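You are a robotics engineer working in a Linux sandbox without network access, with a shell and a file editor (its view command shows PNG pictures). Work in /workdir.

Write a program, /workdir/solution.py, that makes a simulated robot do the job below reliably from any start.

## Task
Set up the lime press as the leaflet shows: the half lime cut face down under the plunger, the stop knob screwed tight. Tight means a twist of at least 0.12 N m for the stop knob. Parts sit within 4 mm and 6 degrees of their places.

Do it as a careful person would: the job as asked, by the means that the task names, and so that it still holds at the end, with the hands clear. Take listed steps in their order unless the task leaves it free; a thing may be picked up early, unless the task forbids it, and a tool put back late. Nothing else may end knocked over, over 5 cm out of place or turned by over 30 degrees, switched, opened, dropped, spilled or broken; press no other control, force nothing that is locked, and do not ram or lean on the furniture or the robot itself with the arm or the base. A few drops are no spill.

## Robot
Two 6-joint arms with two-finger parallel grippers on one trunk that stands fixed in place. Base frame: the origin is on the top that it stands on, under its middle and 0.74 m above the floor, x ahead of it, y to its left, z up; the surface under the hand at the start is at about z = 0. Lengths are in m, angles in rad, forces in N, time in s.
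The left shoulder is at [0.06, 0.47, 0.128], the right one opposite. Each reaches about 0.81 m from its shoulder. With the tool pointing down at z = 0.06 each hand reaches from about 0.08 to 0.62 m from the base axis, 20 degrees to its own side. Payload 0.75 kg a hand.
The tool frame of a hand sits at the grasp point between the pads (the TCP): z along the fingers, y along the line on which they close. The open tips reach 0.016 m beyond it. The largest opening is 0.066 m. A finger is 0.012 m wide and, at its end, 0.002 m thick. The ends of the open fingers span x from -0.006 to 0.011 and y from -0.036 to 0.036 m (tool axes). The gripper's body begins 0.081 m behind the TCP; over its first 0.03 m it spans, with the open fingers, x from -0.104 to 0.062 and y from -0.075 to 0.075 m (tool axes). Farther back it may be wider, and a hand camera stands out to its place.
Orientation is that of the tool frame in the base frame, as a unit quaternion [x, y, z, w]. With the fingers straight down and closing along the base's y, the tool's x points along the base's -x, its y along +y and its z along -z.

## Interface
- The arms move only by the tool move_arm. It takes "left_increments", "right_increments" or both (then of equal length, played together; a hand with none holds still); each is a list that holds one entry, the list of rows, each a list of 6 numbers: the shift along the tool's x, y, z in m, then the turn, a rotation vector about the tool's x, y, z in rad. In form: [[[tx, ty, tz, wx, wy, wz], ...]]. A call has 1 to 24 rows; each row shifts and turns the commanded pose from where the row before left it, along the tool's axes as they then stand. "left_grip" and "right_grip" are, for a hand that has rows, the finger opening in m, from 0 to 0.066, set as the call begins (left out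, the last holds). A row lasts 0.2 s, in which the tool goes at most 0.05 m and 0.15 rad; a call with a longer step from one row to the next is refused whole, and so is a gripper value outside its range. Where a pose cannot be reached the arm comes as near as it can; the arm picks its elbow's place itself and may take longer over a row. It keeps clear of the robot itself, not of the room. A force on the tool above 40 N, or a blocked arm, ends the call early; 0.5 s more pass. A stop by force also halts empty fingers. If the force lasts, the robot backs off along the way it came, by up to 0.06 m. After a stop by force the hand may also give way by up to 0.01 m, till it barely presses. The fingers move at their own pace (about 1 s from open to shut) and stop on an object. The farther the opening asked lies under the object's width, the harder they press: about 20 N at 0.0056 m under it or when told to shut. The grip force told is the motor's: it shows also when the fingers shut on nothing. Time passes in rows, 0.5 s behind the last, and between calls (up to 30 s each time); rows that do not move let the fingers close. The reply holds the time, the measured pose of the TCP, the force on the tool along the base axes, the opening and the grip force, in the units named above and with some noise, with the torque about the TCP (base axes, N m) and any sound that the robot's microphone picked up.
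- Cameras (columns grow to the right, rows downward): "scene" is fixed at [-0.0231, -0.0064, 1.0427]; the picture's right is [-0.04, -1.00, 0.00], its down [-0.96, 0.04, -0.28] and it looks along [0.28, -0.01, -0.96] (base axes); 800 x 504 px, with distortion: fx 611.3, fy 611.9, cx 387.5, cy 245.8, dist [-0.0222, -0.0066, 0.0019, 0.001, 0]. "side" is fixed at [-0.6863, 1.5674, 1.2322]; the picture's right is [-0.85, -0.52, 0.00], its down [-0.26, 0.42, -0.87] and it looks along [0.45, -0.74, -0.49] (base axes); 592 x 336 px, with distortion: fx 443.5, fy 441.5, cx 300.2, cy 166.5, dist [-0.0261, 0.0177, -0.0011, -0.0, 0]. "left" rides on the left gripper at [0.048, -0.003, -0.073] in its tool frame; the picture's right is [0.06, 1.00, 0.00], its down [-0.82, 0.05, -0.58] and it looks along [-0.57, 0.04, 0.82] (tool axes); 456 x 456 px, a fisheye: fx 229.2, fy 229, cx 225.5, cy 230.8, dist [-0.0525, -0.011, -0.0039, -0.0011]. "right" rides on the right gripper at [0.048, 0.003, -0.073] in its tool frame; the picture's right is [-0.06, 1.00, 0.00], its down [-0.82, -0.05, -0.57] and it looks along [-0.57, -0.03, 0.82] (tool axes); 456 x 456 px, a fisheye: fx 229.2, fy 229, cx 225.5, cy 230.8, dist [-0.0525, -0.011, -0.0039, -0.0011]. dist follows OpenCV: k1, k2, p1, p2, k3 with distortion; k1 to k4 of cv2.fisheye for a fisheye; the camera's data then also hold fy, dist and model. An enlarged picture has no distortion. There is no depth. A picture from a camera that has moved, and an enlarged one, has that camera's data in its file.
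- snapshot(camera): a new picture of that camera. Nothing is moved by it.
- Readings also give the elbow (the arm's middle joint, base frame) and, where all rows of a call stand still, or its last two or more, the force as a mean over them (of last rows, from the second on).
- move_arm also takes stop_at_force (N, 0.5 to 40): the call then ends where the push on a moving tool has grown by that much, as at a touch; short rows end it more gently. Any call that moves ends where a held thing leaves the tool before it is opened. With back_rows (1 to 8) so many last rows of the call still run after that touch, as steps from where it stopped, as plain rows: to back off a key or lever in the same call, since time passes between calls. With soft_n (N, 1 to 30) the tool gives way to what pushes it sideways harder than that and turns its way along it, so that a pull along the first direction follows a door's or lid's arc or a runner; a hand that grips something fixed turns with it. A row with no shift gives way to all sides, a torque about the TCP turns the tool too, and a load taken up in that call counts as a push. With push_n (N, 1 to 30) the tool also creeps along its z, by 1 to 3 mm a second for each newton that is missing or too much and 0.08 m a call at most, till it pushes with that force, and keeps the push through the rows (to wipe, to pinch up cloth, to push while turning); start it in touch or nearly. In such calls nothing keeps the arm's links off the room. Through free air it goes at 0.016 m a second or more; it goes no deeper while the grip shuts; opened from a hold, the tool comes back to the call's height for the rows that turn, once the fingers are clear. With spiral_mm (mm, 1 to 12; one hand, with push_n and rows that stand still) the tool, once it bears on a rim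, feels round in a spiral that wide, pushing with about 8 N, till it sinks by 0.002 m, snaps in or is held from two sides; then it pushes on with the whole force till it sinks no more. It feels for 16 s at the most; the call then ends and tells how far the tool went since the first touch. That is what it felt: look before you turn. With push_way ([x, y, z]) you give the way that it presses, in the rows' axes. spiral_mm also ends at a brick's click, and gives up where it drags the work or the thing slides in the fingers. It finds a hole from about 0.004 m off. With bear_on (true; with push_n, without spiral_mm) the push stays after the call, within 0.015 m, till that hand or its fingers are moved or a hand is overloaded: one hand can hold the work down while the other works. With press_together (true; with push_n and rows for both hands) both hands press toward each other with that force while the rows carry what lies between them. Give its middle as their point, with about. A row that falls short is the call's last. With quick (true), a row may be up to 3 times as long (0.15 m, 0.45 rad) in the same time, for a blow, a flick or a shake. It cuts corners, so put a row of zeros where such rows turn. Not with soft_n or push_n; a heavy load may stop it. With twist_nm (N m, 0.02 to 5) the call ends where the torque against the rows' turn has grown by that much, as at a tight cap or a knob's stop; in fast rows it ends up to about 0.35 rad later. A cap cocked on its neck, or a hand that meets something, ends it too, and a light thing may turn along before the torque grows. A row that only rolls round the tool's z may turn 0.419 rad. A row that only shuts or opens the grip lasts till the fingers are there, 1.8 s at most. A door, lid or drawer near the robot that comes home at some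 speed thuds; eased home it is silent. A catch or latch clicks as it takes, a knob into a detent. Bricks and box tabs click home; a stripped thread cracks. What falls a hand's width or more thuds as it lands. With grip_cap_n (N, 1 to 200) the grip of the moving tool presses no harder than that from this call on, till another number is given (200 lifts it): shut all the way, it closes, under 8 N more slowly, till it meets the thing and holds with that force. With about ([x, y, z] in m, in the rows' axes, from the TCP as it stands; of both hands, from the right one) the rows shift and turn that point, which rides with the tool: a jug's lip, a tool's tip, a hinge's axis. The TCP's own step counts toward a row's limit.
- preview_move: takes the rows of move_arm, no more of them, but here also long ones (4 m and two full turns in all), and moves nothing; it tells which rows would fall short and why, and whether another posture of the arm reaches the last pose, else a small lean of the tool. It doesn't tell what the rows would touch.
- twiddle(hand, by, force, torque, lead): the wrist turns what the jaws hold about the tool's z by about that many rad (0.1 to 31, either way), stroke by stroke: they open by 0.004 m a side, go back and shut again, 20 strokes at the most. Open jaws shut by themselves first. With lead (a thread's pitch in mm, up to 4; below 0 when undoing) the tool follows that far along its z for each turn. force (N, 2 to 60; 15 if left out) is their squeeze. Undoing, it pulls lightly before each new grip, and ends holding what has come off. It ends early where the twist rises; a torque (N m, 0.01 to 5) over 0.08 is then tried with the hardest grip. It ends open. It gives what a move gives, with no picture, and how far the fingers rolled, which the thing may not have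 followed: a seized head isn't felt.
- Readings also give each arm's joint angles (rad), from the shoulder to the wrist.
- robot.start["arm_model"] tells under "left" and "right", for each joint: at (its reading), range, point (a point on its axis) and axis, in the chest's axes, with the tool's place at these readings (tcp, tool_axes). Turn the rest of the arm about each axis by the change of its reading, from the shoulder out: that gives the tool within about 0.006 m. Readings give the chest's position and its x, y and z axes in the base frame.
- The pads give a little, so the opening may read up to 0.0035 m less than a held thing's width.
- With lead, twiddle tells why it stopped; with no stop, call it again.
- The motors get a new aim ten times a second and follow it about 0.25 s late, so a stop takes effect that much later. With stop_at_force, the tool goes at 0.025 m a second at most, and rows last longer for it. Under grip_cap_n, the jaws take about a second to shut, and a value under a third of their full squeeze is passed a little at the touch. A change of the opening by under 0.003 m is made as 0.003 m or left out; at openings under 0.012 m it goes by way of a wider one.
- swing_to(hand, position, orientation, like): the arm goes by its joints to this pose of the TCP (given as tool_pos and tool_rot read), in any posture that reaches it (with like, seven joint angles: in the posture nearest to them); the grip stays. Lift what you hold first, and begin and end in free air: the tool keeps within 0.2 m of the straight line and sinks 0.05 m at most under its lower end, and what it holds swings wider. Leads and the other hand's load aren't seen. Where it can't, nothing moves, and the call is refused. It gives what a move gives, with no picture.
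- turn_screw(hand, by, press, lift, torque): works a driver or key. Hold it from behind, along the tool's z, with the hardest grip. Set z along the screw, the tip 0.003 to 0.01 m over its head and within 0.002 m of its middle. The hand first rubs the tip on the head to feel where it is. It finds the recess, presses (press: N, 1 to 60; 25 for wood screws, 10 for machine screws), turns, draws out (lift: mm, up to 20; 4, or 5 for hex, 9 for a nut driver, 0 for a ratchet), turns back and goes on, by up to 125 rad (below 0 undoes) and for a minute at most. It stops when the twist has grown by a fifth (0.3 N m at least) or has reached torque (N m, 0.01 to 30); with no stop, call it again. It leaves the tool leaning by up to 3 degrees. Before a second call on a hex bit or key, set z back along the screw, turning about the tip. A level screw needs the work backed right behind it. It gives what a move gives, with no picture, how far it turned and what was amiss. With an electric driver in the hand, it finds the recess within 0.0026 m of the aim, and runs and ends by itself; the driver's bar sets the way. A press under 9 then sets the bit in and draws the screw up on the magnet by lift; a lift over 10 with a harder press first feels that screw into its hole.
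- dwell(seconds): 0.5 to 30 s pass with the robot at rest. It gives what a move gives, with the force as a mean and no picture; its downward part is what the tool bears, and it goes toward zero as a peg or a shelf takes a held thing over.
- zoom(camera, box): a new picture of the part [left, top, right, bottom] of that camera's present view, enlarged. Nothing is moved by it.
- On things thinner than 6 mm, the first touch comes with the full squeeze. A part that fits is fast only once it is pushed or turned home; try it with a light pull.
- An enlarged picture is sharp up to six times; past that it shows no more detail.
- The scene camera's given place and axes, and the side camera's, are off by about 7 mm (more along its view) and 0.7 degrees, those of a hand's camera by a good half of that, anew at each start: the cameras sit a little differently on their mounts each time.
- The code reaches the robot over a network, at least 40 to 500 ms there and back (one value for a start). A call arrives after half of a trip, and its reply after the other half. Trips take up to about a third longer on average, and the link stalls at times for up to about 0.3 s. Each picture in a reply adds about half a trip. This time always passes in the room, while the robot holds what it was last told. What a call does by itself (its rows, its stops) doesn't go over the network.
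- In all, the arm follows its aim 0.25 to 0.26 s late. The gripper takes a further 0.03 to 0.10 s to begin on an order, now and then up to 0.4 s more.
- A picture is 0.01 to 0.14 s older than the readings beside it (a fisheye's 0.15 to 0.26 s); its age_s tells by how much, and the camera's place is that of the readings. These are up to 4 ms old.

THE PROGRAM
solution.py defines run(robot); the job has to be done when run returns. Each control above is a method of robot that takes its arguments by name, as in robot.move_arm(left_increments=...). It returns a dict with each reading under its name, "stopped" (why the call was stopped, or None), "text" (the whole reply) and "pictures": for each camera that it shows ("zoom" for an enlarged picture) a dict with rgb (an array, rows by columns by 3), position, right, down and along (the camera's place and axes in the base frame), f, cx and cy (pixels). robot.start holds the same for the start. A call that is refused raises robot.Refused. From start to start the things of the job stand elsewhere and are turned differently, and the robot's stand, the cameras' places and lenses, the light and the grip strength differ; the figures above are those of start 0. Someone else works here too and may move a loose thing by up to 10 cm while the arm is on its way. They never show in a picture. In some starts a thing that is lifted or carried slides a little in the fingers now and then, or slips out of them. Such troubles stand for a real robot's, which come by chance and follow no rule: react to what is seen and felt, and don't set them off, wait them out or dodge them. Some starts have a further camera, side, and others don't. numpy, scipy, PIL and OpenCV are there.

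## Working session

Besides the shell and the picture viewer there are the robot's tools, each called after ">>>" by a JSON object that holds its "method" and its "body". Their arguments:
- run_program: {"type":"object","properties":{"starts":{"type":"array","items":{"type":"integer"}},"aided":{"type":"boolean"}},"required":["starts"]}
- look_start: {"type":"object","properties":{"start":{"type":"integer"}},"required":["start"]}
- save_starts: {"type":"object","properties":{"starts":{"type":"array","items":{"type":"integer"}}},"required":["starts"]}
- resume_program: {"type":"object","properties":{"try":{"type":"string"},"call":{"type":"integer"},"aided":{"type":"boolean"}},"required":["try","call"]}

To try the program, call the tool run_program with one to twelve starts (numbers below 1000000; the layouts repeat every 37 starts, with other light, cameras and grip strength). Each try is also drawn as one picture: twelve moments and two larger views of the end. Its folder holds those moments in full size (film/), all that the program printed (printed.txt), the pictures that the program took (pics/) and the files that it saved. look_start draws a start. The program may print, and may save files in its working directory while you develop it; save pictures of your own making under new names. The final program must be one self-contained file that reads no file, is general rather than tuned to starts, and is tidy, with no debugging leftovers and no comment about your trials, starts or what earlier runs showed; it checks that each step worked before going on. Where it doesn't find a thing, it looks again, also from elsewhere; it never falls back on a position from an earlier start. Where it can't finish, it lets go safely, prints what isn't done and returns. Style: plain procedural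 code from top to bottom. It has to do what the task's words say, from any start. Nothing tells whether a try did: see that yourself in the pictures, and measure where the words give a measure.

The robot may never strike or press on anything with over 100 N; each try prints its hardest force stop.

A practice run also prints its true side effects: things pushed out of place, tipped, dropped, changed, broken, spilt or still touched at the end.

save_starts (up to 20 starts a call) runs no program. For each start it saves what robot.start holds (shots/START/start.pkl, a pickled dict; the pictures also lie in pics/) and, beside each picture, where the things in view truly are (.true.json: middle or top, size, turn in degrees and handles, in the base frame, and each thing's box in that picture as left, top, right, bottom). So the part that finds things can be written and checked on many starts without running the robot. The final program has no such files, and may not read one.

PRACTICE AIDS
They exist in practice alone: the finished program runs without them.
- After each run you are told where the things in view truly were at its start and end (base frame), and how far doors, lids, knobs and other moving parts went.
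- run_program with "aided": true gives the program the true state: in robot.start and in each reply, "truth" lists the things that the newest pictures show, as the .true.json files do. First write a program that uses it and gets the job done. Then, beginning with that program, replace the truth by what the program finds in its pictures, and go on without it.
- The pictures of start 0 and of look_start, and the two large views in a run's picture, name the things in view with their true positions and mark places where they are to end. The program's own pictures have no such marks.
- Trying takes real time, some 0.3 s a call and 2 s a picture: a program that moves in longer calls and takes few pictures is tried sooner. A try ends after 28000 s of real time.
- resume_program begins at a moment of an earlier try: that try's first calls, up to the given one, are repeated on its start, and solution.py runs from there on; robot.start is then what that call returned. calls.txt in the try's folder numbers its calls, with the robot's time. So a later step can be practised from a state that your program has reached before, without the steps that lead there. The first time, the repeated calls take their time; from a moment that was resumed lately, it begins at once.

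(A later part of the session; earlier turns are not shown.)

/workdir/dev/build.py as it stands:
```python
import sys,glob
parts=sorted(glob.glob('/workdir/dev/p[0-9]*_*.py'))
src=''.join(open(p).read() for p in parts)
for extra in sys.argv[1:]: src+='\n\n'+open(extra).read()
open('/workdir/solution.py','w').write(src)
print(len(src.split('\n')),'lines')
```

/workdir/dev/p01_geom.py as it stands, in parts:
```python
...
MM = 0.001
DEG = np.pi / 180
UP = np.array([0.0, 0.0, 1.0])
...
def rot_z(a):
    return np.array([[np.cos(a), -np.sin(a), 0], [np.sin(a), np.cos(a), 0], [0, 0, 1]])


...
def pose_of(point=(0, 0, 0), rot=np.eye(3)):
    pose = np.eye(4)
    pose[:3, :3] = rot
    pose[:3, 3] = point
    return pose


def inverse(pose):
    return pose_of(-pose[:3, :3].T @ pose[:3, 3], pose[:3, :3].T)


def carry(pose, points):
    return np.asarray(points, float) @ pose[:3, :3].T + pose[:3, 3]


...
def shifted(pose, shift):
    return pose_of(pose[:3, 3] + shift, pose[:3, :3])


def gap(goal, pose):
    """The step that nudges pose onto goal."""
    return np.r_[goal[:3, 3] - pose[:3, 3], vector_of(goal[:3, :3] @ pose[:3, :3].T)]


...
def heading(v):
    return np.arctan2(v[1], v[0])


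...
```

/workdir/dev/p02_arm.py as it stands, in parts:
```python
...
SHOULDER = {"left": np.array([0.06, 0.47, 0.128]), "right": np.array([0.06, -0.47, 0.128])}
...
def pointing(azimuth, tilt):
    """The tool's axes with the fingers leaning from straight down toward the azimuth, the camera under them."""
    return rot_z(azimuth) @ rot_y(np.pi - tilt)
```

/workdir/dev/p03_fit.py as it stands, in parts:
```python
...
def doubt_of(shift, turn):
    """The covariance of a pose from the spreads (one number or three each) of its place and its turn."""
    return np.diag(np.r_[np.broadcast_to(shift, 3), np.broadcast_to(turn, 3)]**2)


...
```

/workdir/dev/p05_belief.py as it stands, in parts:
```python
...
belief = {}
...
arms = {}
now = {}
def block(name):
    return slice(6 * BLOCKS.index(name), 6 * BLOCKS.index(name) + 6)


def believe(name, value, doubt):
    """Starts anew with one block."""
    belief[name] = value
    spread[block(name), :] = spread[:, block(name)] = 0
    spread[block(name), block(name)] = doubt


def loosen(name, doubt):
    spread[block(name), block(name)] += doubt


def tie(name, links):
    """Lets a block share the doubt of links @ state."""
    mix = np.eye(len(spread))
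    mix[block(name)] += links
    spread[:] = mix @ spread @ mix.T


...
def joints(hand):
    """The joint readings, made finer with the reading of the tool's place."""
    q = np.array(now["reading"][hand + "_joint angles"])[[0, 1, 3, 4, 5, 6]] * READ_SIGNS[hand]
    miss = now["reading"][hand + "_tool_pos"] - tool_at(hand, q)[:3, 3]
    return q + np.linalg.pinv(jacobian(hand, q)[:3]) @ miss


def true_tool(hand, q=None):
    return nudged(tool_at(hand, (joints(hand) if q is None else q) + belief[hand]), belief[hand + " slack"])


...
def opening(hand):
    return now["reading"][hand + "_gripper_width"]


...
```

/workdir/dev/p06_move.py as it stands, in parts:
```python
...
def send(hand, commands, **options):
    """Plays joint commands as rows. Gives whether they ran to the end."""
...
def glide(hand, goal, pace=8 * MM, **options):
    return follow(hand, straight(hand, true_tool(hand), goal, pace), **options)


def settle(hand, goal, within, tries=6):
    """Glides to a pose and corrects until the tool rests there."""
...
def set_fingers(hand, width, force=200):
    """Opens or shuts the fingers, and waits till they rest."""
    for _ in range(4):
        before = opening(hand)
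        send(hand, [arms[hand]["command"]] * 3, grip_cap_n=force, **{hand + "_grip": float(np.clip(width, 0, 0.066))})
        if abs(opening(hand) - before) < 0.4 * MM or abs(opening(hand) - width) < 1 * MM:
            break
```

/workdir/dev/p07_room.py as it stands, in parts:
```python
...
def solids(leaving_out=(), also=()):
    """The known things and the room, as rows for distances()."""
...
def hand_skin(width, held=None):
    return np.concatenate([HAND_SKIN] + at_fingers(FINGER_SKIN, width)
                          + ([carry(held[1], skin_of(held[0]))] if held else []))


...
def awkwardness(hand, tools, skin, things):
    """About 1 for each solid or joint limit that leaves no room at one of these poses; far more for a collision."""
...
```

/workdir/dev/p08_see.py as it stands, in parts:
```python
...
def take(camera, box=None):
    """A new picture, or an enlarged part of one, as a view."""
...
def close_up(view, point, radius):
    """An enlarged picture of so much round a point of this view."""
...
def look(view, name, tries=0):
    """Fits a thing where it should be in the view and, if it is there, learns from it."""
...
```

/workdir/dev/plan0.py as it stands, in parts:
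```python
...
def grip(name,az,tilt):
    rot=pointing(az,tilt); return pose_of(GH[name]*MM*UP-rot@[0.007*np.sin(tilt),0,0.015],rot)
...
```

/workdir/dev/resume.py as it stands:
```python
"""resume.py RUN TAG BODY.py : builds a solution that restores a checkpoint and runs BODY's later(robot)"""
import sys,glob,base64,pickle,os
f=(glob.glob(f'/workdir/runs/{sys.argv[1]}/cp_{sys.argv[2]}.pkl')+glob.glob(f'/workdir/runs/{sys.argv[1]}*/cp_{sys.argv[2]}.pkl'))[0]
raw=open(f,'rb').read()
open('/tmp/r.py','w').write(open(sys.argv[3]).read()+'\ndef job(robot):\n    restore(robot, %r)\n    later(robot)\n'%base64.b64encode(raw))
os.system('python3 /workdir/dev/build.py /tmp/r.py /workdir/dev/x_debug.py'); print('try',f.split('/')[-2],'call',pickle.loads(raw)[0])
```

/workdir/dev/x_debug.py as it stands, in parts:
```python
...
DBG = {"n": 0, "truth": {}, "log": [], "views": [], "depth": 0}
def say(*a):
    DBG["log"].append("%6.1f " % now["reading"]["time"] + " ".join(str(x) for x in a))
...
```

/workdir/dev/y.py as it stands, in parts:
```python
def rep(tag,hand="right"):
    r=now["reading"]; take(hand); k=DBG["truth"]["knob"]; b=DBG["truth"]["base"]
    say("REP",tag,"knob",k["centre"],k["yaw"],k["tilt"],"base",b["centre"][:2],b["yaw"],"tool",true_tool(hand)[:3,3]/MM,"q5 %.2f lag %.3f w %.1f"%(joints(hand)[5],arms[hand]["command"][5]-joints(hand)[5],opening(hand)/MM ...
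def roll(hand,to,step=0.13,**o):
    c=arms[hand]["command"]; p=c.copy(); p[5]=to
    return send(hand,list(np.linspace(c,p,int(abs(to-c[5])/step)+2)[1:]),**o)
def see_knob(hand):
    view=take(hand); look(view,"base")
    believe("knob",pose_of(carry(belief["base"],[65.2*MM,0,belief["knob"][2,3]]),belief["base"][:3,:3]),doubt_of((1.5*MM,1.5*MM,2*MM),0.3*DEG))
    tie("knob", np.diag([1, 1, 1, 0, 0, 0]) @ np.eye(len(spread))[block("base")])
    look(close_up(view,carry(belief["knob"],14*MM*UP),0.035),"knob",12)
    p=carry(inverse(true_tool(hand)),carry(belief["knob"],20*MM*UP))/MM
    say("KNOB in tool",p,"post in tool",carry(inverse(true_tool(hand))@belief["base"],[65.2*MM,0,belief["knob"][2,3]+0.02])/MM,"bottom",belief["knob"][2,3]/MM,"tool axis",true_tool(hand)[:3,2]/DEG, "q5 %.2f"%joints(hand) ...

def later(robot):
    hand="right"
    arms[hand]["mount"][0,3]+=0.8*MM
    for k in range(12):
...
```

```bash
cd /workdir/runs; grep -E "REP|KNOB|TEXT|STOP" 022_start4/debug.txt | sed -e 's/post in tool.*bottom/bottom/; s/tool axis.*//; s/knob \[/[/' | cut -c1-175 | awk 'NR<=22 || NR>=50'
```

```text
 433.6 KNOB in tool [-1.9 -2.4  7. ] bottom 177.6437201596917 
 441.4 REP shut [0.267, -0.025, 0.192] -78.0 0 base [0.206, -0.048] 21.0 tool [264.2 -23.9 199.1] q5 -2.59 lag 0.002 w 25.5 F [1.8, 3.5, 4.4] T 0.0 
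 443.3 REP pressed [0.267, -0.025, 0.192] -78.0 0 base [0.206, -0.048] 21.0 tool [264.2 -24.1 198.9] q5 -2.59 lag 0.003 w 25.1 F [6.5, 13.3, 9.2] T -0.04 
 449.1 REP turned [0.267, -0.025, 0.192] -151.0 0 base [0.206, -0.048] 21.0 tool [264.3 -24.2 198.6] q5 -1.31 lag 0.011 w 25.1 F [3.9, 7.9, 1.1] T 0.06 
 454.4 REP turned [0.267, -0.025, 0.192] 135.0 0 base [0.206, -0.048] 21.0 tool [264.5 -24.5 198.3] q5 -0.01 lag 0.014 w 25.1 F [0.7, 1.7, -0.6] T 0.06 
 459.8 REP turned [0.267, -0.025, 0.192] 60.0 0 base [0.206, -0.048] 21.0 tool [264.2 -24.7 197.9] q5 1.29 lag 0.008 w 25.1 F [5.9, 11.3, 5.3] T 0.07 
 465.2 REP turned [0.267, -0.025, 0.191] -15.0 0 base [0.206, -0.048] 21.0 tool [264.2 -24.7 197.7] q5 2.60 lag 0.005 w 25.1 F [1.3, 1.5, 0.5] T 0.03 
 476.9 KNOB in tool [ 2.7 -0.1  0.2] bottom 177.41392019461648 
 484.4 REP shut [0.267, -0.025, 0.191] -14.0 0 base [0.206, -0.048] 21.0 tool [265.5 -23.2 203.5] q5 -2.60 lag 0.006 w 27.0 F [-3.5, -8.5, -0.8] T 0.01 
 486.2 REP pressed [0.267, -0.025, 0.191] -14.0 0 base [0.206, -0.048] 21.0 tool [265.4 -23.3 203.5] q5 -2.60 lag 0.005 w 27.0 F [4.6, 9.0, 7.9] T 0.06 
 492.0 REP turned [0.267, -0.025, 0.191] -88.0 0 base [0.206, -0.048] 21.0 tool [265.6 -26.3 203. ] q5 -1.31 lag 0.011 w 27.0 F [1.5, 0.1, 3.8] T 0.01 
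 497.4 REP turned [0.267, -0.025, 0.191] -165.0 0 base [0.206, -0.048] 21.0 tool [263.2 -26.5 202.5] q5 -0.02 lag 0.016 w 27.0 F [-3.4, -8.4, -1.0] T 0.05 
 502.8 REP turned [0.267, -0.025, 0.191] 123.0 0 base [0.206, -0.048] 21.0 tool [262.6 -24.9 202.4] q5 1.29 lag 0.010 w 27.0 F [-1.5, -4.2, -1.6] T 0.07 
 508.2 REP turned [0.267, -0.025, 0.19] 49.0 0 base [0.206, -0.048] 21.0 tool [263.5 -24.3 202.2] q5 2.59 lag 0.008 w 27.0 F [-1.5, -3.0, -2.2] T 0.02 
 519.7 KNOB in tool [-0.1  0.1  5.9] bottom 176.9807482596047 
 527.2 REP shut [0.267, -0.025, 0.191] 49.0 0 base [0.206, -0.048] 21.0 tool [264.6 -23.7 204.4] q5 -2.60 lag 0.007 w 26.6 F [2.9, 3.9, 0.0] T -0.01 
 529.0 REP pressed [0.267, -0.025, 0.19] 49.0 0 base [0.206, -0.048] 21.0 tool [264.6 -23.9 204.2] q5 -2.60 lag 0.004 w 26.6 F [5.6, 9.4, 8.5] T 0.01 
 534.4 REP turned [0.267, -0.025, 0.19] -25.0 0 base [0.206, -0.048] 21.0 tool [264.7 -26.1 203.9] q5 -1.31 lag 0.007 w 26.6 F [-1.8, -5.5, -0.1] T 0.02 
 539.8 REP turned [0.267, -0.025, 0.19] -100.0 0 base [0.206, -0.048] 21.0 tool [262.5 -26.6 203.6] q5 -0.01 lag 0.010 w 26.6 F [2.7, 4.3, 8.7] T 0.04 
 545.1 REP turned [0.267, -0.025, 0.19] -174.0 0 base [0.206, -0.048] 21.0 tool [261.6 -24.9 203.6] q5 1.29 lag 0.007 w 27.0 F [-0.4, -2.4, 1.0] T 0.06 
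 550.5 REP turned [0.267, -0.025, 0.19] 111.0 0 base [0.206, -0.048] 21.0 tool [262.8 -23.7 203.5] q5 2.60 lag 0.003 w 27.0 F [5.8, 10.5, 8.0] T 0.03 
 561.9 KNOB in tool [0.8 0.9 6.7] bottom 176.28884647138744 
 735.7 KNOB in tool [ 2.3  1.8 11.6] bottom 173.35128843533911 
 743.1 REP shut [0.268, -0.027, 0.186] 8.0 0 base [0.207, -0.049] 20.0 tool [263.3 -24.8 201.1] q5 -2.59 lag -0.011 w 27.0 F [4.7, 8.5, 2.2] T -0.02 
 744.9 REP pressed [0.268, -0.027, 0.186] 8.0 0 base [0.207, -0.049] 20.0 tool [263.4 -24.9 201. ] q5 -2.59 lag -0.013 w 27.0 F [4.2, 8.8, 6.8] T 0.04 
 751.5 REP turned [0.268, -0.027, 0.186] -62.0 0 base [0.207, -0.049] 20.0 tool [263.5 -26.3 200.6] q5 -1.30 lag 0.002 w 26.6 F [-3.7, -7.0, -1.5] T 0.1 
 756.9 REP turned [0.268, -0.027, 0.186] -65.0 0 base [0.207, -0.049] 20.0 tool [262.3 -26.2 200.4] q5 -0.00 lag 0.002 w 27.0 F [-0.5, -3.0, 0.0] T 0.15 
 762.3 REP turned [0.268, -0.027, 0.186] -66.0 0 base [0.207, -0.049] 20.0 tool [262.5 -25.8 199.6] q5 1.30 lag 0.000 w 27.0 F [-1.0, -0.7, -0.1] T 0.13 
 767.7 REP turned [0.274, -0.035, 0.186] -70.0 0 base [0.211, -0.053] 16.0 tool [266.2 -24.4 201.1] q5 2.61 lag -0.006 w 22.8 F [3.0, 3.9, -0.1] T 0.04 
 779.1 KNOB in tool [-0.9 -8.6  6.7] bottom 173.34853545953158 
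 787.4 REP shut [0.281, -0.025, 0.186] -56.0 0 base [0.224, -0.057] 29.0 tool [272.3 -26.5 201.2] q5 -2.57 lag -0.011 w 27.0 F [5.2, -4.4, -0.1] T 0.01 
 789.2 REP pressed [0.281, -0.025, 0.186] -56.0 0 base [0.224, -0.057] 29.0 tool [272.4 -26.5 201.1] q5 -2.57 lag -0.016 w 27.0 F [5.8, 3.8, 5.8] T -0.04 
 789.2 STOPPED move_arm stopped in row 23 (right hand): the torque grew by the amount asked; the commanded pose is now the measured one
 798.1 REP turned [0.284, -0.028, 0.186] -58.0 0 base [0.226, -0.059] 28.0 tool [266.4 -19.7 201. ] q5 -1.30 lag 0.000 w 24.7 F [-0.4, -1.0, -0.6] T 0.01 stopped in row 23 (ri
 799.9 REP pressed [0.284, -0.028, 0.186] -57.0 0 base [0.226, -0.059] 28.0 tool [264.8 -18.5 200.7] q5 -1.30 lag 0.001 w 23.2 F [4.9, 13.7, 3.0] T 0.01 
 801.6 REP more [0.284, -0.029, 0.186] -57.0 0 base [0.226, -0.059] 28.0 tool [264.7 -18.2 200.8] q5 -1.29 lag 0.010 w 22.8 F [2.0, 4.4, -0.1] T 0.04 
 802.8 REP more [0.284, -0.029, 0.186] -58.0 0 base [0.226, -0.059] 28.0 tool [264.7 -18.  201. ] q5 -1.27 lag 0.016 w 22.4 F [3.8, 7.8, 0.2] T 0.13 
 804.5 REP more [0.284, -0.029, 0.186] -58.0 0 base [0.226, -0.059] 27.0 tool [264.7 -17.5 201.2] q5 -1.24 lag 0.011 w 22.0 F [3.8, 8.5, -0.1] T 0.12 
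 806.0 REP more [0.285, -0.029, 0.186] -58.0 0 base [0.227, -0.059] 27.0 tool [263.1 -16.2 202. ] q5 -1.22 lag 0.017 w 17.1 F [4.8, 10.2, 0.5] T 0.17 
 806.0 STOPPED move_arm stopped in row 2 (right hand): the held thing left the tool; the commanded pose is now the measured one
 807.5 REP more [0.285, -0.029, 0.186] -58.0 0 base [0.227, -0.059] 27.0 tool [258.3 -15.4 202.3] q5 -1.19 lag 0.000 w 0.0 F [-1.2, -3.8, -2.4] T -0.05 stopped in row 2 (right
 808.7 REP more [0.285, -0.029, 0.186] -58.0 0 base [0.227, -0.059] 27.0 tool [258.7 -14.3 201.9] q5 -1.16 lag 0.002 w 0.0 F [4.2, 6.1, 2.2] T 0.04 
 809.9 REP more [0.285, -0.029, 0.186] -58.0 0 base [0.227, -0.059] 27.0 tool [258.  -15.1 202. ] q5 -1.14 lag 0.006 w 0.0 F [-1.7, -3.5, -2.1] T -0.02 
 811.0 REP more [0.285, -0.029, 0.186] -58.0 0 base [0.227, -0.059] 27.0 tool [257.9 -15.3 202.5] q5 -1.12 lag 0.007 w 0.0 F [-3.3, -6.8, -3.3] T 0.02 
 812.2 REP more [0.285, -0.029, 0.186] -58.0 0 base [0.227, -0.059] 27.0 tool [258.3 -14.8 202.5] q5 -1.09 lag 0.006 w 0.0 F [0.5, 1.3, 1.3] T 0.04 
 813.4 REP more [0.285, -0.029, 0.186] -58.0 0 base [0.227, -0.059] 27.0 tool [258.4 -14.9 202.7] q5 -1.06 lag 0.003 w 0.0 F [1.4, 3.2, 2.1] T 0.03 
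 814.6 REP more [0.285, -0.029, 0.186] -58.0 0 base [0.227, -0.059] 27.0 tool [258.3 -14.7 202.7] q5 -1.04 lag 0.005 w 0.0 F [2.5, 5.2, 3.3] T 0.05 
 815.8 REP more [0.285, -0.029, 0.186] -58.0 0 base [0.227, -0.059] 27.0 tool [257.9 -15.  202.6] q5 -1.02 lag 0.011 w 0.0 F [-2.0, -3.1, -1.4] T -0.03 
 818.0 REP open [0.285, -0.029, 0.186] -58.0 0 base [0.227, -0.059] 27.0 tool [258.  -15.  202.6] q5 -1.02 lag 0.008 w 38.0 F [-0.5, -0.6, -0.4] T -0.02 
```

```bash
cd /workdir/dev; cat > p12_knob.py <<'E'


# ---------------------------------------------------------------- screwing the stop knob down

STROKE = 2.6
TIGHT = 0.12


def screwing_pose(hand, tilt):
    """The pose at which a stroke begins: the tool's axis through the knob's head, the wrist rolled back."""
    head = carry(belief["knob"], 20 * MM * UP)
    rot = pointing(heading(head - SHOULDER[hand]), tilt) @ rot_z(-STROKE)
    return pose_of(head - 6 * MM * rot[:, 2], rot)


def screwing_plan():
    """The hand that can best turn the knob, and the least lean with which it reaches there."""
    skin, things, choices = hand_skin(44 * MM), solids(["knob"]), []
    for hand in SHOULDER:
        for tilt in np.arange(0, 25) * DEG:
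            tool = screwing_pose(hand, tilt)
            cost = awkwardness(hand, [tool, shifted(tool, 25 * MM * UP)], skin, things)
            choices.append((cost + 12 * tilt + 0.3 * (hand == "left"), hand, tilt))
    return min(choices)[1:]


def roll(hand, angle, step, **options):
    """Turns the last joint alone to this angle."""
    start = arms[hand]["command"]
    count = int(abs(angle - start[5]) / step) + 1
    return send(hand, list(np.linspace(start, np.r_[start[:5], angle], count + 1)[1:]), **options)


def twist(hand):
    """The torque on the last joint, with its friction."""
    return -true_tool(hand)[:3, 2] @ now["reading"][hand + "_ft_torque"]


def bear_down(hand, depth):
    """Presses the knob down, which keeps the base from sliding and lets the hand follow the thread."""
    glide(hand, shifted(true_tool(hand), -depth * UP), 2 * MM, touching=True)


def grip_knob(hand, tilt):
    """Centres the open fingers on the knob and shuts them hard."""
    for _ in range(3):
        if not see_on_base(hand, "knob"):
            return False
        miss = gap(screwing_pose(hand, tilt), true_tool(hand))
        settle(hand, screwing_pose(hand, tilt), 0.8 * MM, 3)
        if np.linalg.norm(miss[:3]) < 8 * MM:
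            break
    set_fingers(hand, 0)
    return abs(opening(hand) - 26 * MM) < 3 * MM


def wring(hand, idle):
    """Turns on in small steps while the twist grows. Gives what it came to beyond the idle twist."""
    bear_down(hand, 14 * MM)
    felt = []
    for _ in range(8):
        roll(hand, arms[hand]["command"][5] + 0.025, 0.025)
        felt.append(twist(hand) - idle)
        rep("wring", hand)
    return np.mean(felt[-4:])


def screw_down(hand, tilt):
    """Turns the knob stroke by stroke till it is tight."""
    idle = []
    for _ in range(14):
        if not grip_knob(hand, tilt):
            return False
        rep("shut", hand)
        bear_down(hand, 7 * MM)
        while arms[hand]["command"][5] < STROKE - 0.1:
            through = roll(hand, min(arms[hand]["command"][5] + 1.3, STROKE), 0.06, twist_nm=0.08)
            rep("turned", hand)
            if through and twist(hand) < 0.13:
                idle.append(twist(hand))
            elif wring(hand, np.mean(idle)) > TIGHT + 0.02:
                return True
        set_fingers(hand, 42 * MM)
        roll(hand, -STROKE, 0.13)
    return False
E
python3 - <<'E'
s=open('/workdir/dev/yk.py').read()
open('/workdir/dev/y.py','w').write('''
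def rep(tag,hand="right"):
    r=now["reading"]; take(hand); k=DBG["truth"]["knob"]; b=DBG["truth"]["base"]
    say("REP",tag,k["centre"],k["yaw"],k["tilt"],"base",b["centre"][:2],b["yaw"],"tool",true_tool(hand)[:3,3]/MM,"q5 %.2f lag %.3f w %.1f G %.0f"%(joints(hand)[5],arms[hand]["command"][5]-joints(hand)[5],opening(hand)/MM,r[hand+"_gripper_force"]),"Fz",r[hand+"_force"][2],"T %.2f"%twist(hand),(r["stopped"] or "")[:20])
def see_on_base(hand,name):
    view=take(hand); look(view,"base")
    believe("knob",pose_of(carry(belief["base"],[65.2*MM,0,175*MM]),belief["base"][:3,:3]),doubt_of((0.8*MM,0.8*MM,3*MM),0.3*DEG))
    tie("knob", np.diag([1, 1, 1, 0, 0, 0]) @ np.eye(len(spread))[block("base")])
    r=look(close_up(view,carry(belief["knob"],14*MM*UP),0.035),"knob",12)
    say("KNOB in tool",carry(inverse(true_tool(hand)),carry(belief["knob"],20*MM*UP))/MM,"bottom %.1f"%(belief["knob"][2,3]/MM))
    return r
def later(robot):
    print(screwing_plan(), screw_down("right",0))
    for k in range(5):
        now["reading"]=robot.dwell(seconds=2); rep("dwell")
    set_fingers("right",0.042); rep("open")
''')
E
python3 resume.py 021_start4 on y.py
```

```text
1432 lines
try 021_start4 call 249
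```

>>> {"method": "resume_program", "body": {"try": "021_start4", "call": 249, "aided": true}}

```text
start 4: the program ran to its end; ended at 492 s after 34 calls; force stops 0; side effects: none; picture: runs/023_start4/film.png
truly, at the start (base frame, m): lime press base middle [0.206, -0.048, 0.092], turned 21.0 degrees; juice glass middle [0.371, -0.179, 0.035], turned 64.0 degrees; drip collar middle [0.193, -0.325, 0.021], turned -162.0 degrees; pip strainer middle [0.259, -0.522, 0.009], turned 178.0 degrees; half lime middle [0.341, -0.417, 0.023], turned -91.0 degrees; plunger bar middle [0.449, -0.4, 0.036], turned -106.0 degrees; stop knob middle [0.318, -0.329, 0.024], turned -112.0 degrees; press board middle [0.3, -0.339, 0.005], turned -87.0 degrees
truly, at the end (base frame, m): lime press base middle [0.208, -0.05, 0.092], turned 19.0 degrees; juice glass middle [0.209, -0.05, 0.048], turned 156.0 degrees; drip collar middle [0.209, -0.05, 0.082], turned 157.0 degrees; pip strainer middle [0.209, -0.049, 0.095], turned -110.0 degrees; half lime middle [0.209, -0.049, 0.112], turned 11.0 degrees; plunger bar middle [0.208, -0.05, 0.157], turned -161.0 degrees; stop knob middle [0.27, -0.029, 0.191], turned -10.0 degrees; lime press leaflet middle [0.556, 0.018, 0.133], turned -91.0 degrees; press board middle [0.3, -0.339, 0.005], turned -87.0 degrees
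('right', np.float64(0.0)) False
```

```bash
cd /workdir/runs; grep -vE " fit " 023_start4/debug.txt | cut -c1-175
```

```text
 433.6 KNOB in tool [-2.7 -2.5  7.1] bottom 177.6
 436.4 c3 glide right True miss [-0.6  0.3  1.5] [-0.   0.1 -0.3] at [264.4 -24.8 202.1] F [2.1, 3.4, 1.0] 
 437.4 c4 glide right True miss [0.7 0.5 1.5] [ 0.2 -0.  -0.3] at [263.1 -25.  202.1] F [0.7, -0.5, 0.3] 
 438.5 c5 glide right True miss [ 1.1  0.8 -1.5] [ 0.1 -0.   0.6] at [262.8 -25.2 205.1] F [-3.8, -9.3, -3.8] 
 438.5 c5 settle right False miss [ 1.1  0.8 -1.5] [ 0.1 -0.   0.6] at [262.8 -25.2 205.1] F [-3.8, -9.3, -3.8] 
 441.9 c7 set_fingers right  0.0 -> 26.2 F 24.2 
 441.9 REP shut [0.267, -0.025, 0.192] -78.0 0 base [0.206, -0.048] 21.0 tool [262.7 -25.  205. ] q5 -2.48 lag 0.004 w 26.2 G 24 Fz -0.2 T -0.01 
 443.7 c9 glide right True miss [ 0.1  0.2 -6.9] [-0.9  0.4  0. ] at [262.6 -25.2 205. ] F [5.8, 12.5, 8.3] 
 448.9 REP turned [0.268, -0.026, 0.192] -153.0 0 base [0.207, -0.049] 20.0 tool [264.1 -24.9 204.9] q5 -1.19 lag 0.010 w 26.2 G 24 Fz 1.8 T 0.08 
 454.3 REP turned [0.269, -0.028, 0.192] 132.0 0 base [0.208, -0.05] 19.0 tool [267.3 -26.9 204.7] q5 0.11 lag 0.012 w 26.2 G 23 Fz 8.2 T 0.06 
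 459.7 REP turned [0.27, -0.029, 0.192] 57.0 0 base [0.208, -0.05] 19.0 tool [268.6 -29.6 204.3] q5 1.41 lag 0.008 w 26.2 G 24 Fz 5.7 T 0.02 
 464.7 REP turned [0.27, -0.029, 0.191] -10.0 0 base [0.208, -0.05] 19.0 tool [267.6 -30.4 204.4] q5 2.59 lag 0.012 w 26.2 G 24 Fz 0.5 T 0.02 
 466.4 c18 set_fingers right  42.0 -> 42.2 F 0.0 
 476.1 KNOB in tool [ 3.1 -2.2 10.5] bottom 175.0
 479.2 REP dwell [0.27, -0.029, 0.191] -10.0 0 base [0.208, -0.05] 19.0 tool [262.9 -27.7 205.4] q5 -2.60 lag -0.003 w 42.2 G 0 Fz 0.9 T -0.01 
 482.0 REP dwell [0.27, -0.029, 0.191] -10.0 0 base [0.208, -0.05] 19.0 tool [263.  -27.6 205.4] q5 -2.60 lag -0.003 w 42.2 G 0 Fz 0.6 T 0.01 
 484.9 REP dwell [0.27, -0.029, 0.191] -10.0 0 base [0.208, -0.05] 19.0 tool [263.  -27.6 205.4] q5 -2.60 lag -0.003 w 42.2 G 0 Fz 1.2 T 0.01 
 487.6 REP dwell [0.27, -0.029, 0.191] -10.0 0 base [0.208, -0.05] 19.0 tool [263.1 -27.6 205.6] q5 -2.60 lag -0.003 w 42.2 G 0 Fz -0.4 T 0.02 
 490.4 REP dwell [0.27, -0.029, 0.191] -10.0 0 base [0.208, -0.05] 19.0 tool [263.1 -27.6 205.6] q5 -2.60 lag -0.003 w 42.2 G 0 Fz 0.2 T -0.03 
 492.0 c33 set_fingers right  42.0 -> 42.2 F 0.0 
 492.0 REP open [0.27, -0.029, 0.191] -10.0 0 base [0.208, -0.05] 19.0 tool [263.1 -27.6 205.6] q5 -2.60 lag -0.003 w 42.2 G 0 Fz 0.4 T 0.02 
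```

```bash
cd /workdir/dev; python3 - <<'E'
s=open('p12_knob.py').read()
a=s.index('def twist'); 
s=s[:a]+'''def twist(hand, count):
    """The mean of so many readings of the torque on the last joint, with its friction."""
    felt = []
    for _ in range(count):
        felt.append(-true_tool(hand)[:3, 2] @ now["reading"][hand + "_ft_torque"])
        send(hand, [])
    return np.mean(felt)


def bear_down(hand, depth):
    """Presses the knob down, which keeps the base from sliding and lets the hand follow the thread."""
    glide(hand, shifted(true_tool(hand), -depth * UP), 2 * MM, touching=True)


def grip_knob(hand, tilt):
    """Centres the open fingers on the knob and shuts them lightly."""
    for _ in range(3):
        if not see_on_base(hand, "knob"):
            return False
        miss = gap(screwing_pose(hand, tilt), true_tool(hand))
        settle(hand, screwing_pose(hand, tilt), 0.8 * MM, 3)
        if np.linalg.norm(miss[:3]) < 8 * MM:
            break
    set_fingers(hand, 0, 12)
    return abs(opening(hand) - 26 * MM) < 3 * MM


def wring(hand):
    """Turns on a little with the hardest grip. Gives the twist that this takes."""
    set_fingers(hand, 0)
    bear_down(hand, 14 * MM)
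    for _ in range(8):
        roll(hand, arms[hand]["command"][5] + 0.025, 0.025)
        rep("wring", hand)
    return twist(hand, 6)


def screw_down(hand, tilt):
    """Turns the knob stroke by stroke till it is tight."""
    idle = []
    for _ in range(14):
        if not grip_knob(hand, tilt):
            return False
        rep("shut", hand)
        bear_down(hand, 8 * MM)
        while arms[hand]["command"][5] < STROKE - 0.1:
            through = roll(hand, min(arms[hand]["command"][5] + 1.3, STROKE), 0.06, twist_nm=0.06)
            felt = twist(hand, 3)
            rep("turned %.3f" % felt, hand)
            if through and felt < 0.1:
                idle.append(felt)
            elif wring(hand) - np.mean(idle) > TIGHT + 0.02:
                return True
        set_fingers(hand, 42 * MM)
        roll(hand, -STROKE, 0.13)
    return False
'''
open('p12_knob.py','w').write(s)
s=open('y.py').read()
s=s.replace('view=take(hand); look(view,"base")','loosen("base",doubt_of((2*MM,2*MM,0),(0,0,1.5*DEG))); view=take(hand); look(view,"base",12)').replace('''    for k in range(5):
        now["reading"]=robot.dwell(seconds=2); rep("dwell")
''','    say("T",twist("right",8))\n')
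open('y.py','w').write(s)
E
python3 resume.py 021_start4 on y.py
```

```text
1435 lines
try 021_start4 call 249
```

>>> {"method": "resume_program", "body": {"try": "021_start4", "call": 249, "aided": true}}

```text
start 4: the program ran to its end; ended at 441 s after 6 calls; force stops 0; side effects: press knob is still touched; picture: runs/024_start4/film.png
truly, at the start (base frame, m): lime press base middle [0.206, -0.048, 0.092], turned 21.0 degrees; juice glass middle [0.371, -0.179, 0.035], turned 64.0 degrees; drip collar middle [0.193, -0.325, 0.021], turned -162.0 degrees; pip strainer middle [0.259, -0.522, 0.009], turned 178.0 degrees; half lime middle [0.341, -0.417, 0.023], turned -91.0 degrees; plunger bar middle [0.449, -0.4, 0.036], turned -106.0 degrees; stop knob middle [0.318, -0.329, 0.024], turned -112.0 degrees; press board middle [0.3, -0.339, 0.005], turned -87.0 degrees
truly, at the end (base frame, m): lime press base middle [0.206, -0.048, 0.092], turned 21.0 degrees; juice glass middle [0.207, -0.048, 0.048], turned 158.0 degrees; drip collar middle [0.207, -0.047, 0.082], turned 159.0 degrees; pip strainer middle [0.207, -0.046, 0.095], turned -107.0 degrees; half lime middle [0.206, -0.046, 0.112], turned 14.0 degrees; plunger bar middle [0.206, -0.048, 0.157], turned -159.0 degrees; stop knob middle [0.267, -0.024, 0.192], turned -78.0 degrees; lime press leaflet middle [0.556, 0.018, 0.133], turned -91.0 degrees; press board middle [0.3, -0.339, 0.005], turned -87.0 degrees
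%twist(hand),(r["stopped"] or "")[:20])
                                                                                                                                                                                                                                                                                         ~~~~~^^^^^^
TypeError: twist() missing 1 required positional argument: 'count'
```

```bash
cd /workdir/dev; sed -i 's/"T %.2f"%twist(hand)/"T %.2f"%r[hand+"_ft_torque"][2]/' y.py; python3 resume.py 021_start4 on y.py
```

```text
1435 lines
try 021_start4 call 249
```

>>> {"method": "resume_program", "body": {"try": "021_start4", "call": 249, "aided": true}}

```text
start 4: the program ran to its end; ended at 875 s after 271 calls; force stops 0; side effects: none; picture: runs/025_start4/film.png
truly, at the start (base frame, m): lime press base middle [0.206, -0.048, 0.092], turned 21.0 degrees; juice glass middle [0.371, -0.179, 0.035], turned 64.0 degrees; drip collar middle [0.193, -0.325, 0.021], turned -162.0 degrees; pip strainer middle [0.259, -0.522, 0.009], turned 178.0 degrees; half lime middle [0.341, -0.417, 0.023], turned -91.0 degrees; plunger bar middle [0.449, -0.4, 0.036], turned -106.0 degrees; stop knob middle [0.318, -0.329, 0.024], turned -112.0 degrees; press board middle [0.3, -0.339, 0.005], turned -87.0 degrees
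truly, at the end (base frame, m): lime press base middle [0.21, -0.052, 0.092], turned 17.0 degrees; juice glass middle [0.21, -0.052, 0.048], turned 154.0 degrees; drip collar middle [0.211, -0.052, 0.082], turned 155.0 degrees; pip strainer middle [0.211, -0.051, 0.095], turned -111.0 degrees; half lime middle [0.21, -0.051, 0.112], turned 10.0 degrees; plunger bar middle [0.21, -0.052, 0.157], turned -163.0 degrees; stop knob middle [0.272, -0.033, 0.186], turned -74.0 degrees; lime press leaflet middle [0.556, 0.018, 0.133], turned -91.0 degrees; press board middle [0.3, -0.339, 0.005], turned -87.0 degrees
('right', np.float64(0.0)) True
```

```bash
cd /workdir/runs; grep -E "REP|KNOB|STOP| T " 025_start4/debug.txt | sed -e 's/\[0\./[./g; s/ -0\./ -./g; s/, 0\./, ./g; s/REP //' | cut -c1-150
```

```text
 433.6 KNOB in tool [-2.4 -2.6  6.6] bottom 178.2
 440.6 shut [.267, -.024, .192] -78.0 0 base [.206, -.048] 21.0 tool [262.4 -24.  203.9] q5 -2.50 lag 0.007 w 26.6 G 11 Fz 0.5 T 0.00 
 454.6 turned 0.029 [.268, -.026, .192] -152.0 0 base [.207, -.048] 20.0 tool [263.1 -24.9 203.6] q5 -1.20 lag 0.007 w 26.6 G 11 Fz 2.6 T 0.05 
 466.1 turned 0.041 [.268, -.027, .192] 133.0 0 base [.207, -.049] 20.0 tool [264.9 -25.9 203.6] q5 0.10 lag 0.006 w 26.6 G 11 Fz 3.7 T 0.04 
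 473.9 turned 0.042 [.269, -.028, .192] 58.0 0 base [.207, -.049] 19.0 tool [265.6 -27.1 203.5] q5 1.41 lag 0.006 w 26.6 G 11 Fz -1.9 T 0.03 
 481.4 turned 0.045 [.269, -.028, .191] -10.0 0 base [.207, -.049] 19.0 tool [265.2 -27.6 203.3] q5 2.59 lag 0.010 w 26.6 G 10 Fz -4.7 T -.01 
 493.1 KNOB in tool [2.5 2.6 5.4] bottom 177.0
 500.9 shut [.269, -.028, .191] -10.0 0 base [.207, -.049] 19.0 tool [264.3 -26.1 203. ] q5 -2.49 lag 0.003 w 26.6 G 10 Fz 0.0 T -.04 
 510.5 turned -.004 [.269, -.028, .191] -84.0 0 base [.207, -.049] 19.0 tool [264.3 -26.7 202.7] q5 -1.19 lag 0.006 w 27.0 G 10 Fz -1.0 T 0.03 
 518.3 turned 0.030 [.269, -.028, .191] -158.0 0 base [.207, -.049] 19.0 tool [263.8 -26.8 202.6] q5 0.11 lag 0.002 w 26.6 G 10 Fz 1.9 T 0.05 
 526.1 turned 0.051 [.269, -.028, .191] 127.0 0 base [.207, -.049] 19.0 tool [263.5 -26.5 202.5] q5 1.41 lag 0.002 w 27.0 G 11 Fz 2.9 T 0.06 
 533.6 turned 0.027 [.269, -.028, .191] 59.0 0 base [.207, -.049] 19.0 tool [263.7 -26.  202.8] q5 2.59 lag 0.012 w 26.6 G 10 Fz 0.3 T 0.04 
 545.0 KNOB in tool [ 1.4 -2.   6.1] bottom 176.4
 553.4 shut [.269, -.028, .191] 60.0 0 base [.207, -.049] 19.0 tool [260.5 -27.9 202.9] q5 -2.50 lag 0.001 w 26.6 G 10 Fz 0.2 T 0.03 
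 565.5 turned 0.071 [.27, -.03, .19] -13.0 0 base [.208, -.05] 18.0 tool [261.6 -26.3 202.5] q5 -1.21 lag 0.011 w 26.6 G 11 Fz 3.9 T 0.09 
 574.1 turned 0.035 [.272, -.032, .19] -90.0 0 base [.21, -.052] 17.0 tool [267.1 -28.4 202.8] q5 0.10 lag 0.003 w 26.6 G 11 Fz -.6 T -.01 
 581.9 turned 0.014 [.272, -.033, .19] -164.0 0 base [.21, -.052] 17.0 tool [268.4 -31.6 202.5] q5 1.40 lag 0.001 w 26.6 G 10 Fz 1.0 T 0.04 
 590.5 turned 0.053 [.272, -.033, .19] 128.0 0 base [.21, -.052] 17.0 tool [266.8 -33.3 202.2] q5 2.59 lag 0.006 w 26.6 G 11 Fz 5.3 T 0.05 
 602.0 KNOB in tool [3.5 4.7 6.8] bottom 175.9
 610.6 shut [.272, -.033, .19] 128.0 0 base [.21, -.052] 17.0 tool [265. -31. 205.] q5 -2.49 lag -.000 w 26.6 G 12 Fz -2.2 T -.01 
 621.5 turned 0.046 [.272, -.033, .19] 55.0 0 base [.21, -.052] 17.0 tool [264.8 -30.7 204.5] q5 -1.19 lag 0.004 w 26.6 G 12 Fz 0.3 T 0.02 
 631.0 turned 0.037 [.272, -.033, .189] -19.0 0 base [.21, -.052] 17.0 tool [265.6 -30.8 204.1] q5 0.11 lag -.000 w 26.6 G 12 Fz 3.4 T -.01 
 640.1 turned 0.043 [.272, -.033, .189] -93.0 0 base [.21, -.052] 17.0 tool [265.7 -31.2 203.9] q5 1.41 lag 0.002 w 26.6 G 12 Fz -.1 T 0.04 
 647.5 turned 0.037 [.272, -.033, .189] -161.0 0 base [.21, -.052] 17.0 tool [265.5 -31.4 203.8] q5 2.60 lag 0.003 w 26.6 G 12 Fz -.1 T 0.02 
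 658.9 KNOB in tool [ 1.2 -.5  8.9] bottom 175.0
 665.5 shut [.272, -.033, .189] -161.0 0 base [.21, -.052] 17.0 tool [265.7 -30.7 200.9] q5 -2.49 lag -.003 w 26.6 G 12 Fz 1.0 T -.02 
 676.4 turned 0.018 [.272, -.033, .189] 125.0 0 base [.21, -.052] 17.0 tool [265.5 -31.1 200.5] q5 -1.19 lag -.001 w 26.6 G 12 Fz 0.1 T 0.01 
 684.2 turned 0.074 [.272, -.033, .189] 51.0 0 base [.21, -.052] 17.0 tool [265.  -31.6 200.2] q5 0.11 lag -.002 w 26.6 G 12 Fz 3.4 T 0.02 
 692.9 turned 0.047 [.272, -.033, .188] -23.0 0 base [.21, -.052] 17.0 tool [264.5 -30.8 200. ] q5 1.41 lag -.002 w 26.6 G 12 Fz 4.9 T 0.02 
 700.3 turned 0.026 [.272, -.033, .188] -90.0 0 base [.21, -.052] 17.0 tool [265.2 -30.3 200.2] q5 2.60 lag 0.003 w 26.6 G 11 Fz 1.7 T 0.06 
 711.8 KNOB in tool [-0.2 -1.7  4.5] bottom 174.3
 720.3 shut [.272, -.033, .188] -90.0 0 base [.21, -.052] 17.0 tool [264.7 -30.7 201.7] q5 -2.49 lag -.002 w 26.6 G 11 Fz 0.8 T 0.01 
 730.0 turned 0.067 [.272, -.033, .188] -164.0 0 base [.21, -.052] 17.0 tool [264.6 -30.7 201.3] q5 -1.19 lag -.003 w 26.6 G 12 Fz 6.2 T 0.05 
 737.8 turned 0.046 [.272, -.033, .188] 122.0 0 base [.21, -.052] 17.0 tool [264.7 -30.8 201.1] q5 0.10 lag -.002 w 26.6 G 11 Fz 3.4 T 0.04 
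 745.6 turned 0.040 [.272, -.033, .188] 48.0 0 base [.21, -.052] 17.0 tool [264.7 -31.  200.8] q5 1.41 lag -.004 w 26.6 G 12 Fz -3.3 T 0.03 
 753.1 turned 0.043 [.272, -.033, .187] -20.0 0 base [.21, -.052] 17.0 tool [264.7 -31.  200.6] q5 2.60 lag -.004 w 26.6 G 11 Fz 5.1 T 0.08 
 764.5 KNOB in tool [ 0.1 -1.2  5.2] bottom 174.2
 772.9 shut [.272, -.033, .187] -19.0 0 base [.21, -.052] 17.0 tool [263.7 -31.6 203.2] q5 -2.49 lag -.013 w 26.6 G 12 Fz 0.9 T 0.04 
 785.7 turned 0.045 [.272, -.033, .187] -92.0 0 base [.21, -.052] 17.0 tool [263.8 -30.6 202.7] q5 -1.20 lag -.002 w 26.6 G 12 Fz 0.5 T -.01 
 793.6 turned 0.042 [.272, -.033, .187] -167.0 0 base [.21, -.052] 17.0 tool [265.  -30.6 202.6] q5 0.10 lag -.010 w 26.6 G 12 Fz 3.8 T -.01 
 802.2 turned 0.018 [.272, -.033, .187] 120.0 0 base [.21, -.052] 17.0 tool [265.2 -31.5 202.5] q5 1.40 lag -.005 w 26.6 G 12 Fz 0.1 T 0.02 
 809.8 turned 0.031 [.272, -.033, .187] 51.0 0 base [.21, -.052] 17.0 tool [264.8 -32.1 202.4] q5 2.61 lag -.008 w 26.6 G 12 Fz -.1 T 0.03 
 821.2 KNOB in tool [ 1.3 -.8  8.8] bottom 173.1
 829.0 shut [.272, -.033, .187] 51.0 0 base [.21, -.052] 17.0 tool [264.3 -31.  195.6] q5 -2.49 lag -.011 w 25.8 G 10 Fz 0.7 T -.01 
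 840.3 turned 0.042 [.272, -.033, .186] -22.0 0 base [.21, -.052] 17.0 tool [264.3 -30.8 194.6] q5 -1.20 lag -.004 w 25.8 G 12 Fz 0.3 T 0.04 
 840.3 STOPPED move_arm stopped in row 14 (right hand): the torque grew by the amount asked; the commanded pose is now the measured one
 846.7 turned -.163 [.272, -.033, .186] -66.0 0 base [.21, -.052] 17.0 tool [264.4 -30.8 194.3] q5 -.44 lag 0.002 w 25.8 G 12 Fz -.4 T -.15 
 851.9 wring [.272, -.033, .186] -66.0 0 base [.21, -.052] 17.0 tool [264.4 -31.  194.1] q5 -.44 lag 0.027 w 25.8 G 24 Fz 5.5 T 0.05 
 853.3 wring [.272, -.033, .186] -67.0 0 base [.21, -.052] 17.0 tool [264.4 -31.1 194.2] q5 -.42 lag 0.027 w 25.8 G 24 Fz 0.1 T 0.17 
 854.7 wring [.272, -.033, .186] -68.0 0 base [.21, -.052] 17.0 tool [264.4 -31.1 194.1] q5 -.40 lag 0.038 w 25.8 G 24 Fz 6.4 T 0.19 
 856.1 wring [.272, -.033, .186] -69.0 0 base [.21, -.052] 17.0 tool [264.4 -31.1 194.1] q5 -.38 lag 0.042 w 25.8 G 24 Fz 0.0 T 0.18 
 857.5 wring [.272, -.033, .186] -70.0 0 base [.21, -.052] 17.0 tool [264.4 -31.1 194.1] q5 -.36 lag 0.046 w 25.8 G 24 Fz -.2 T 0.15 
 858.9 wring [.272, -.033, .186] -72.0 0 base [.21, -.052] 17.0 tool [264.4 -31.1 194.1] q5 -.33 lag 0.040 w 25.8 G 24 Fz 0.7 T 0.21 
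 860.2 wring [.272, -.033, .186] -73.0 0 base [.21, -.052] 17.0 tool [264.5 -31.1 194.1] q5 -.31 lag 0.047 w 25.8 G 24 Fz 7.8 T 0.22 
 861.4 wring [.272, -.033, .186] -74.0 0 base [.21, -.052] 17.0 tool [264.4 -31.1 194.1] q5 -.28 lag 0.044 w 25.8 G 24 Fz 0.7 T 0.22 
 873.0 T 0.15145634555772816
 874.6 open [.272, -.033, .186] -74.0 0 base [.21, -.052] 17.0 tool [264.7 -30.8 193.9] q5 -.25 lag 0.013 w 41.8 G 0 Fz 2.1 T 0.02 
```

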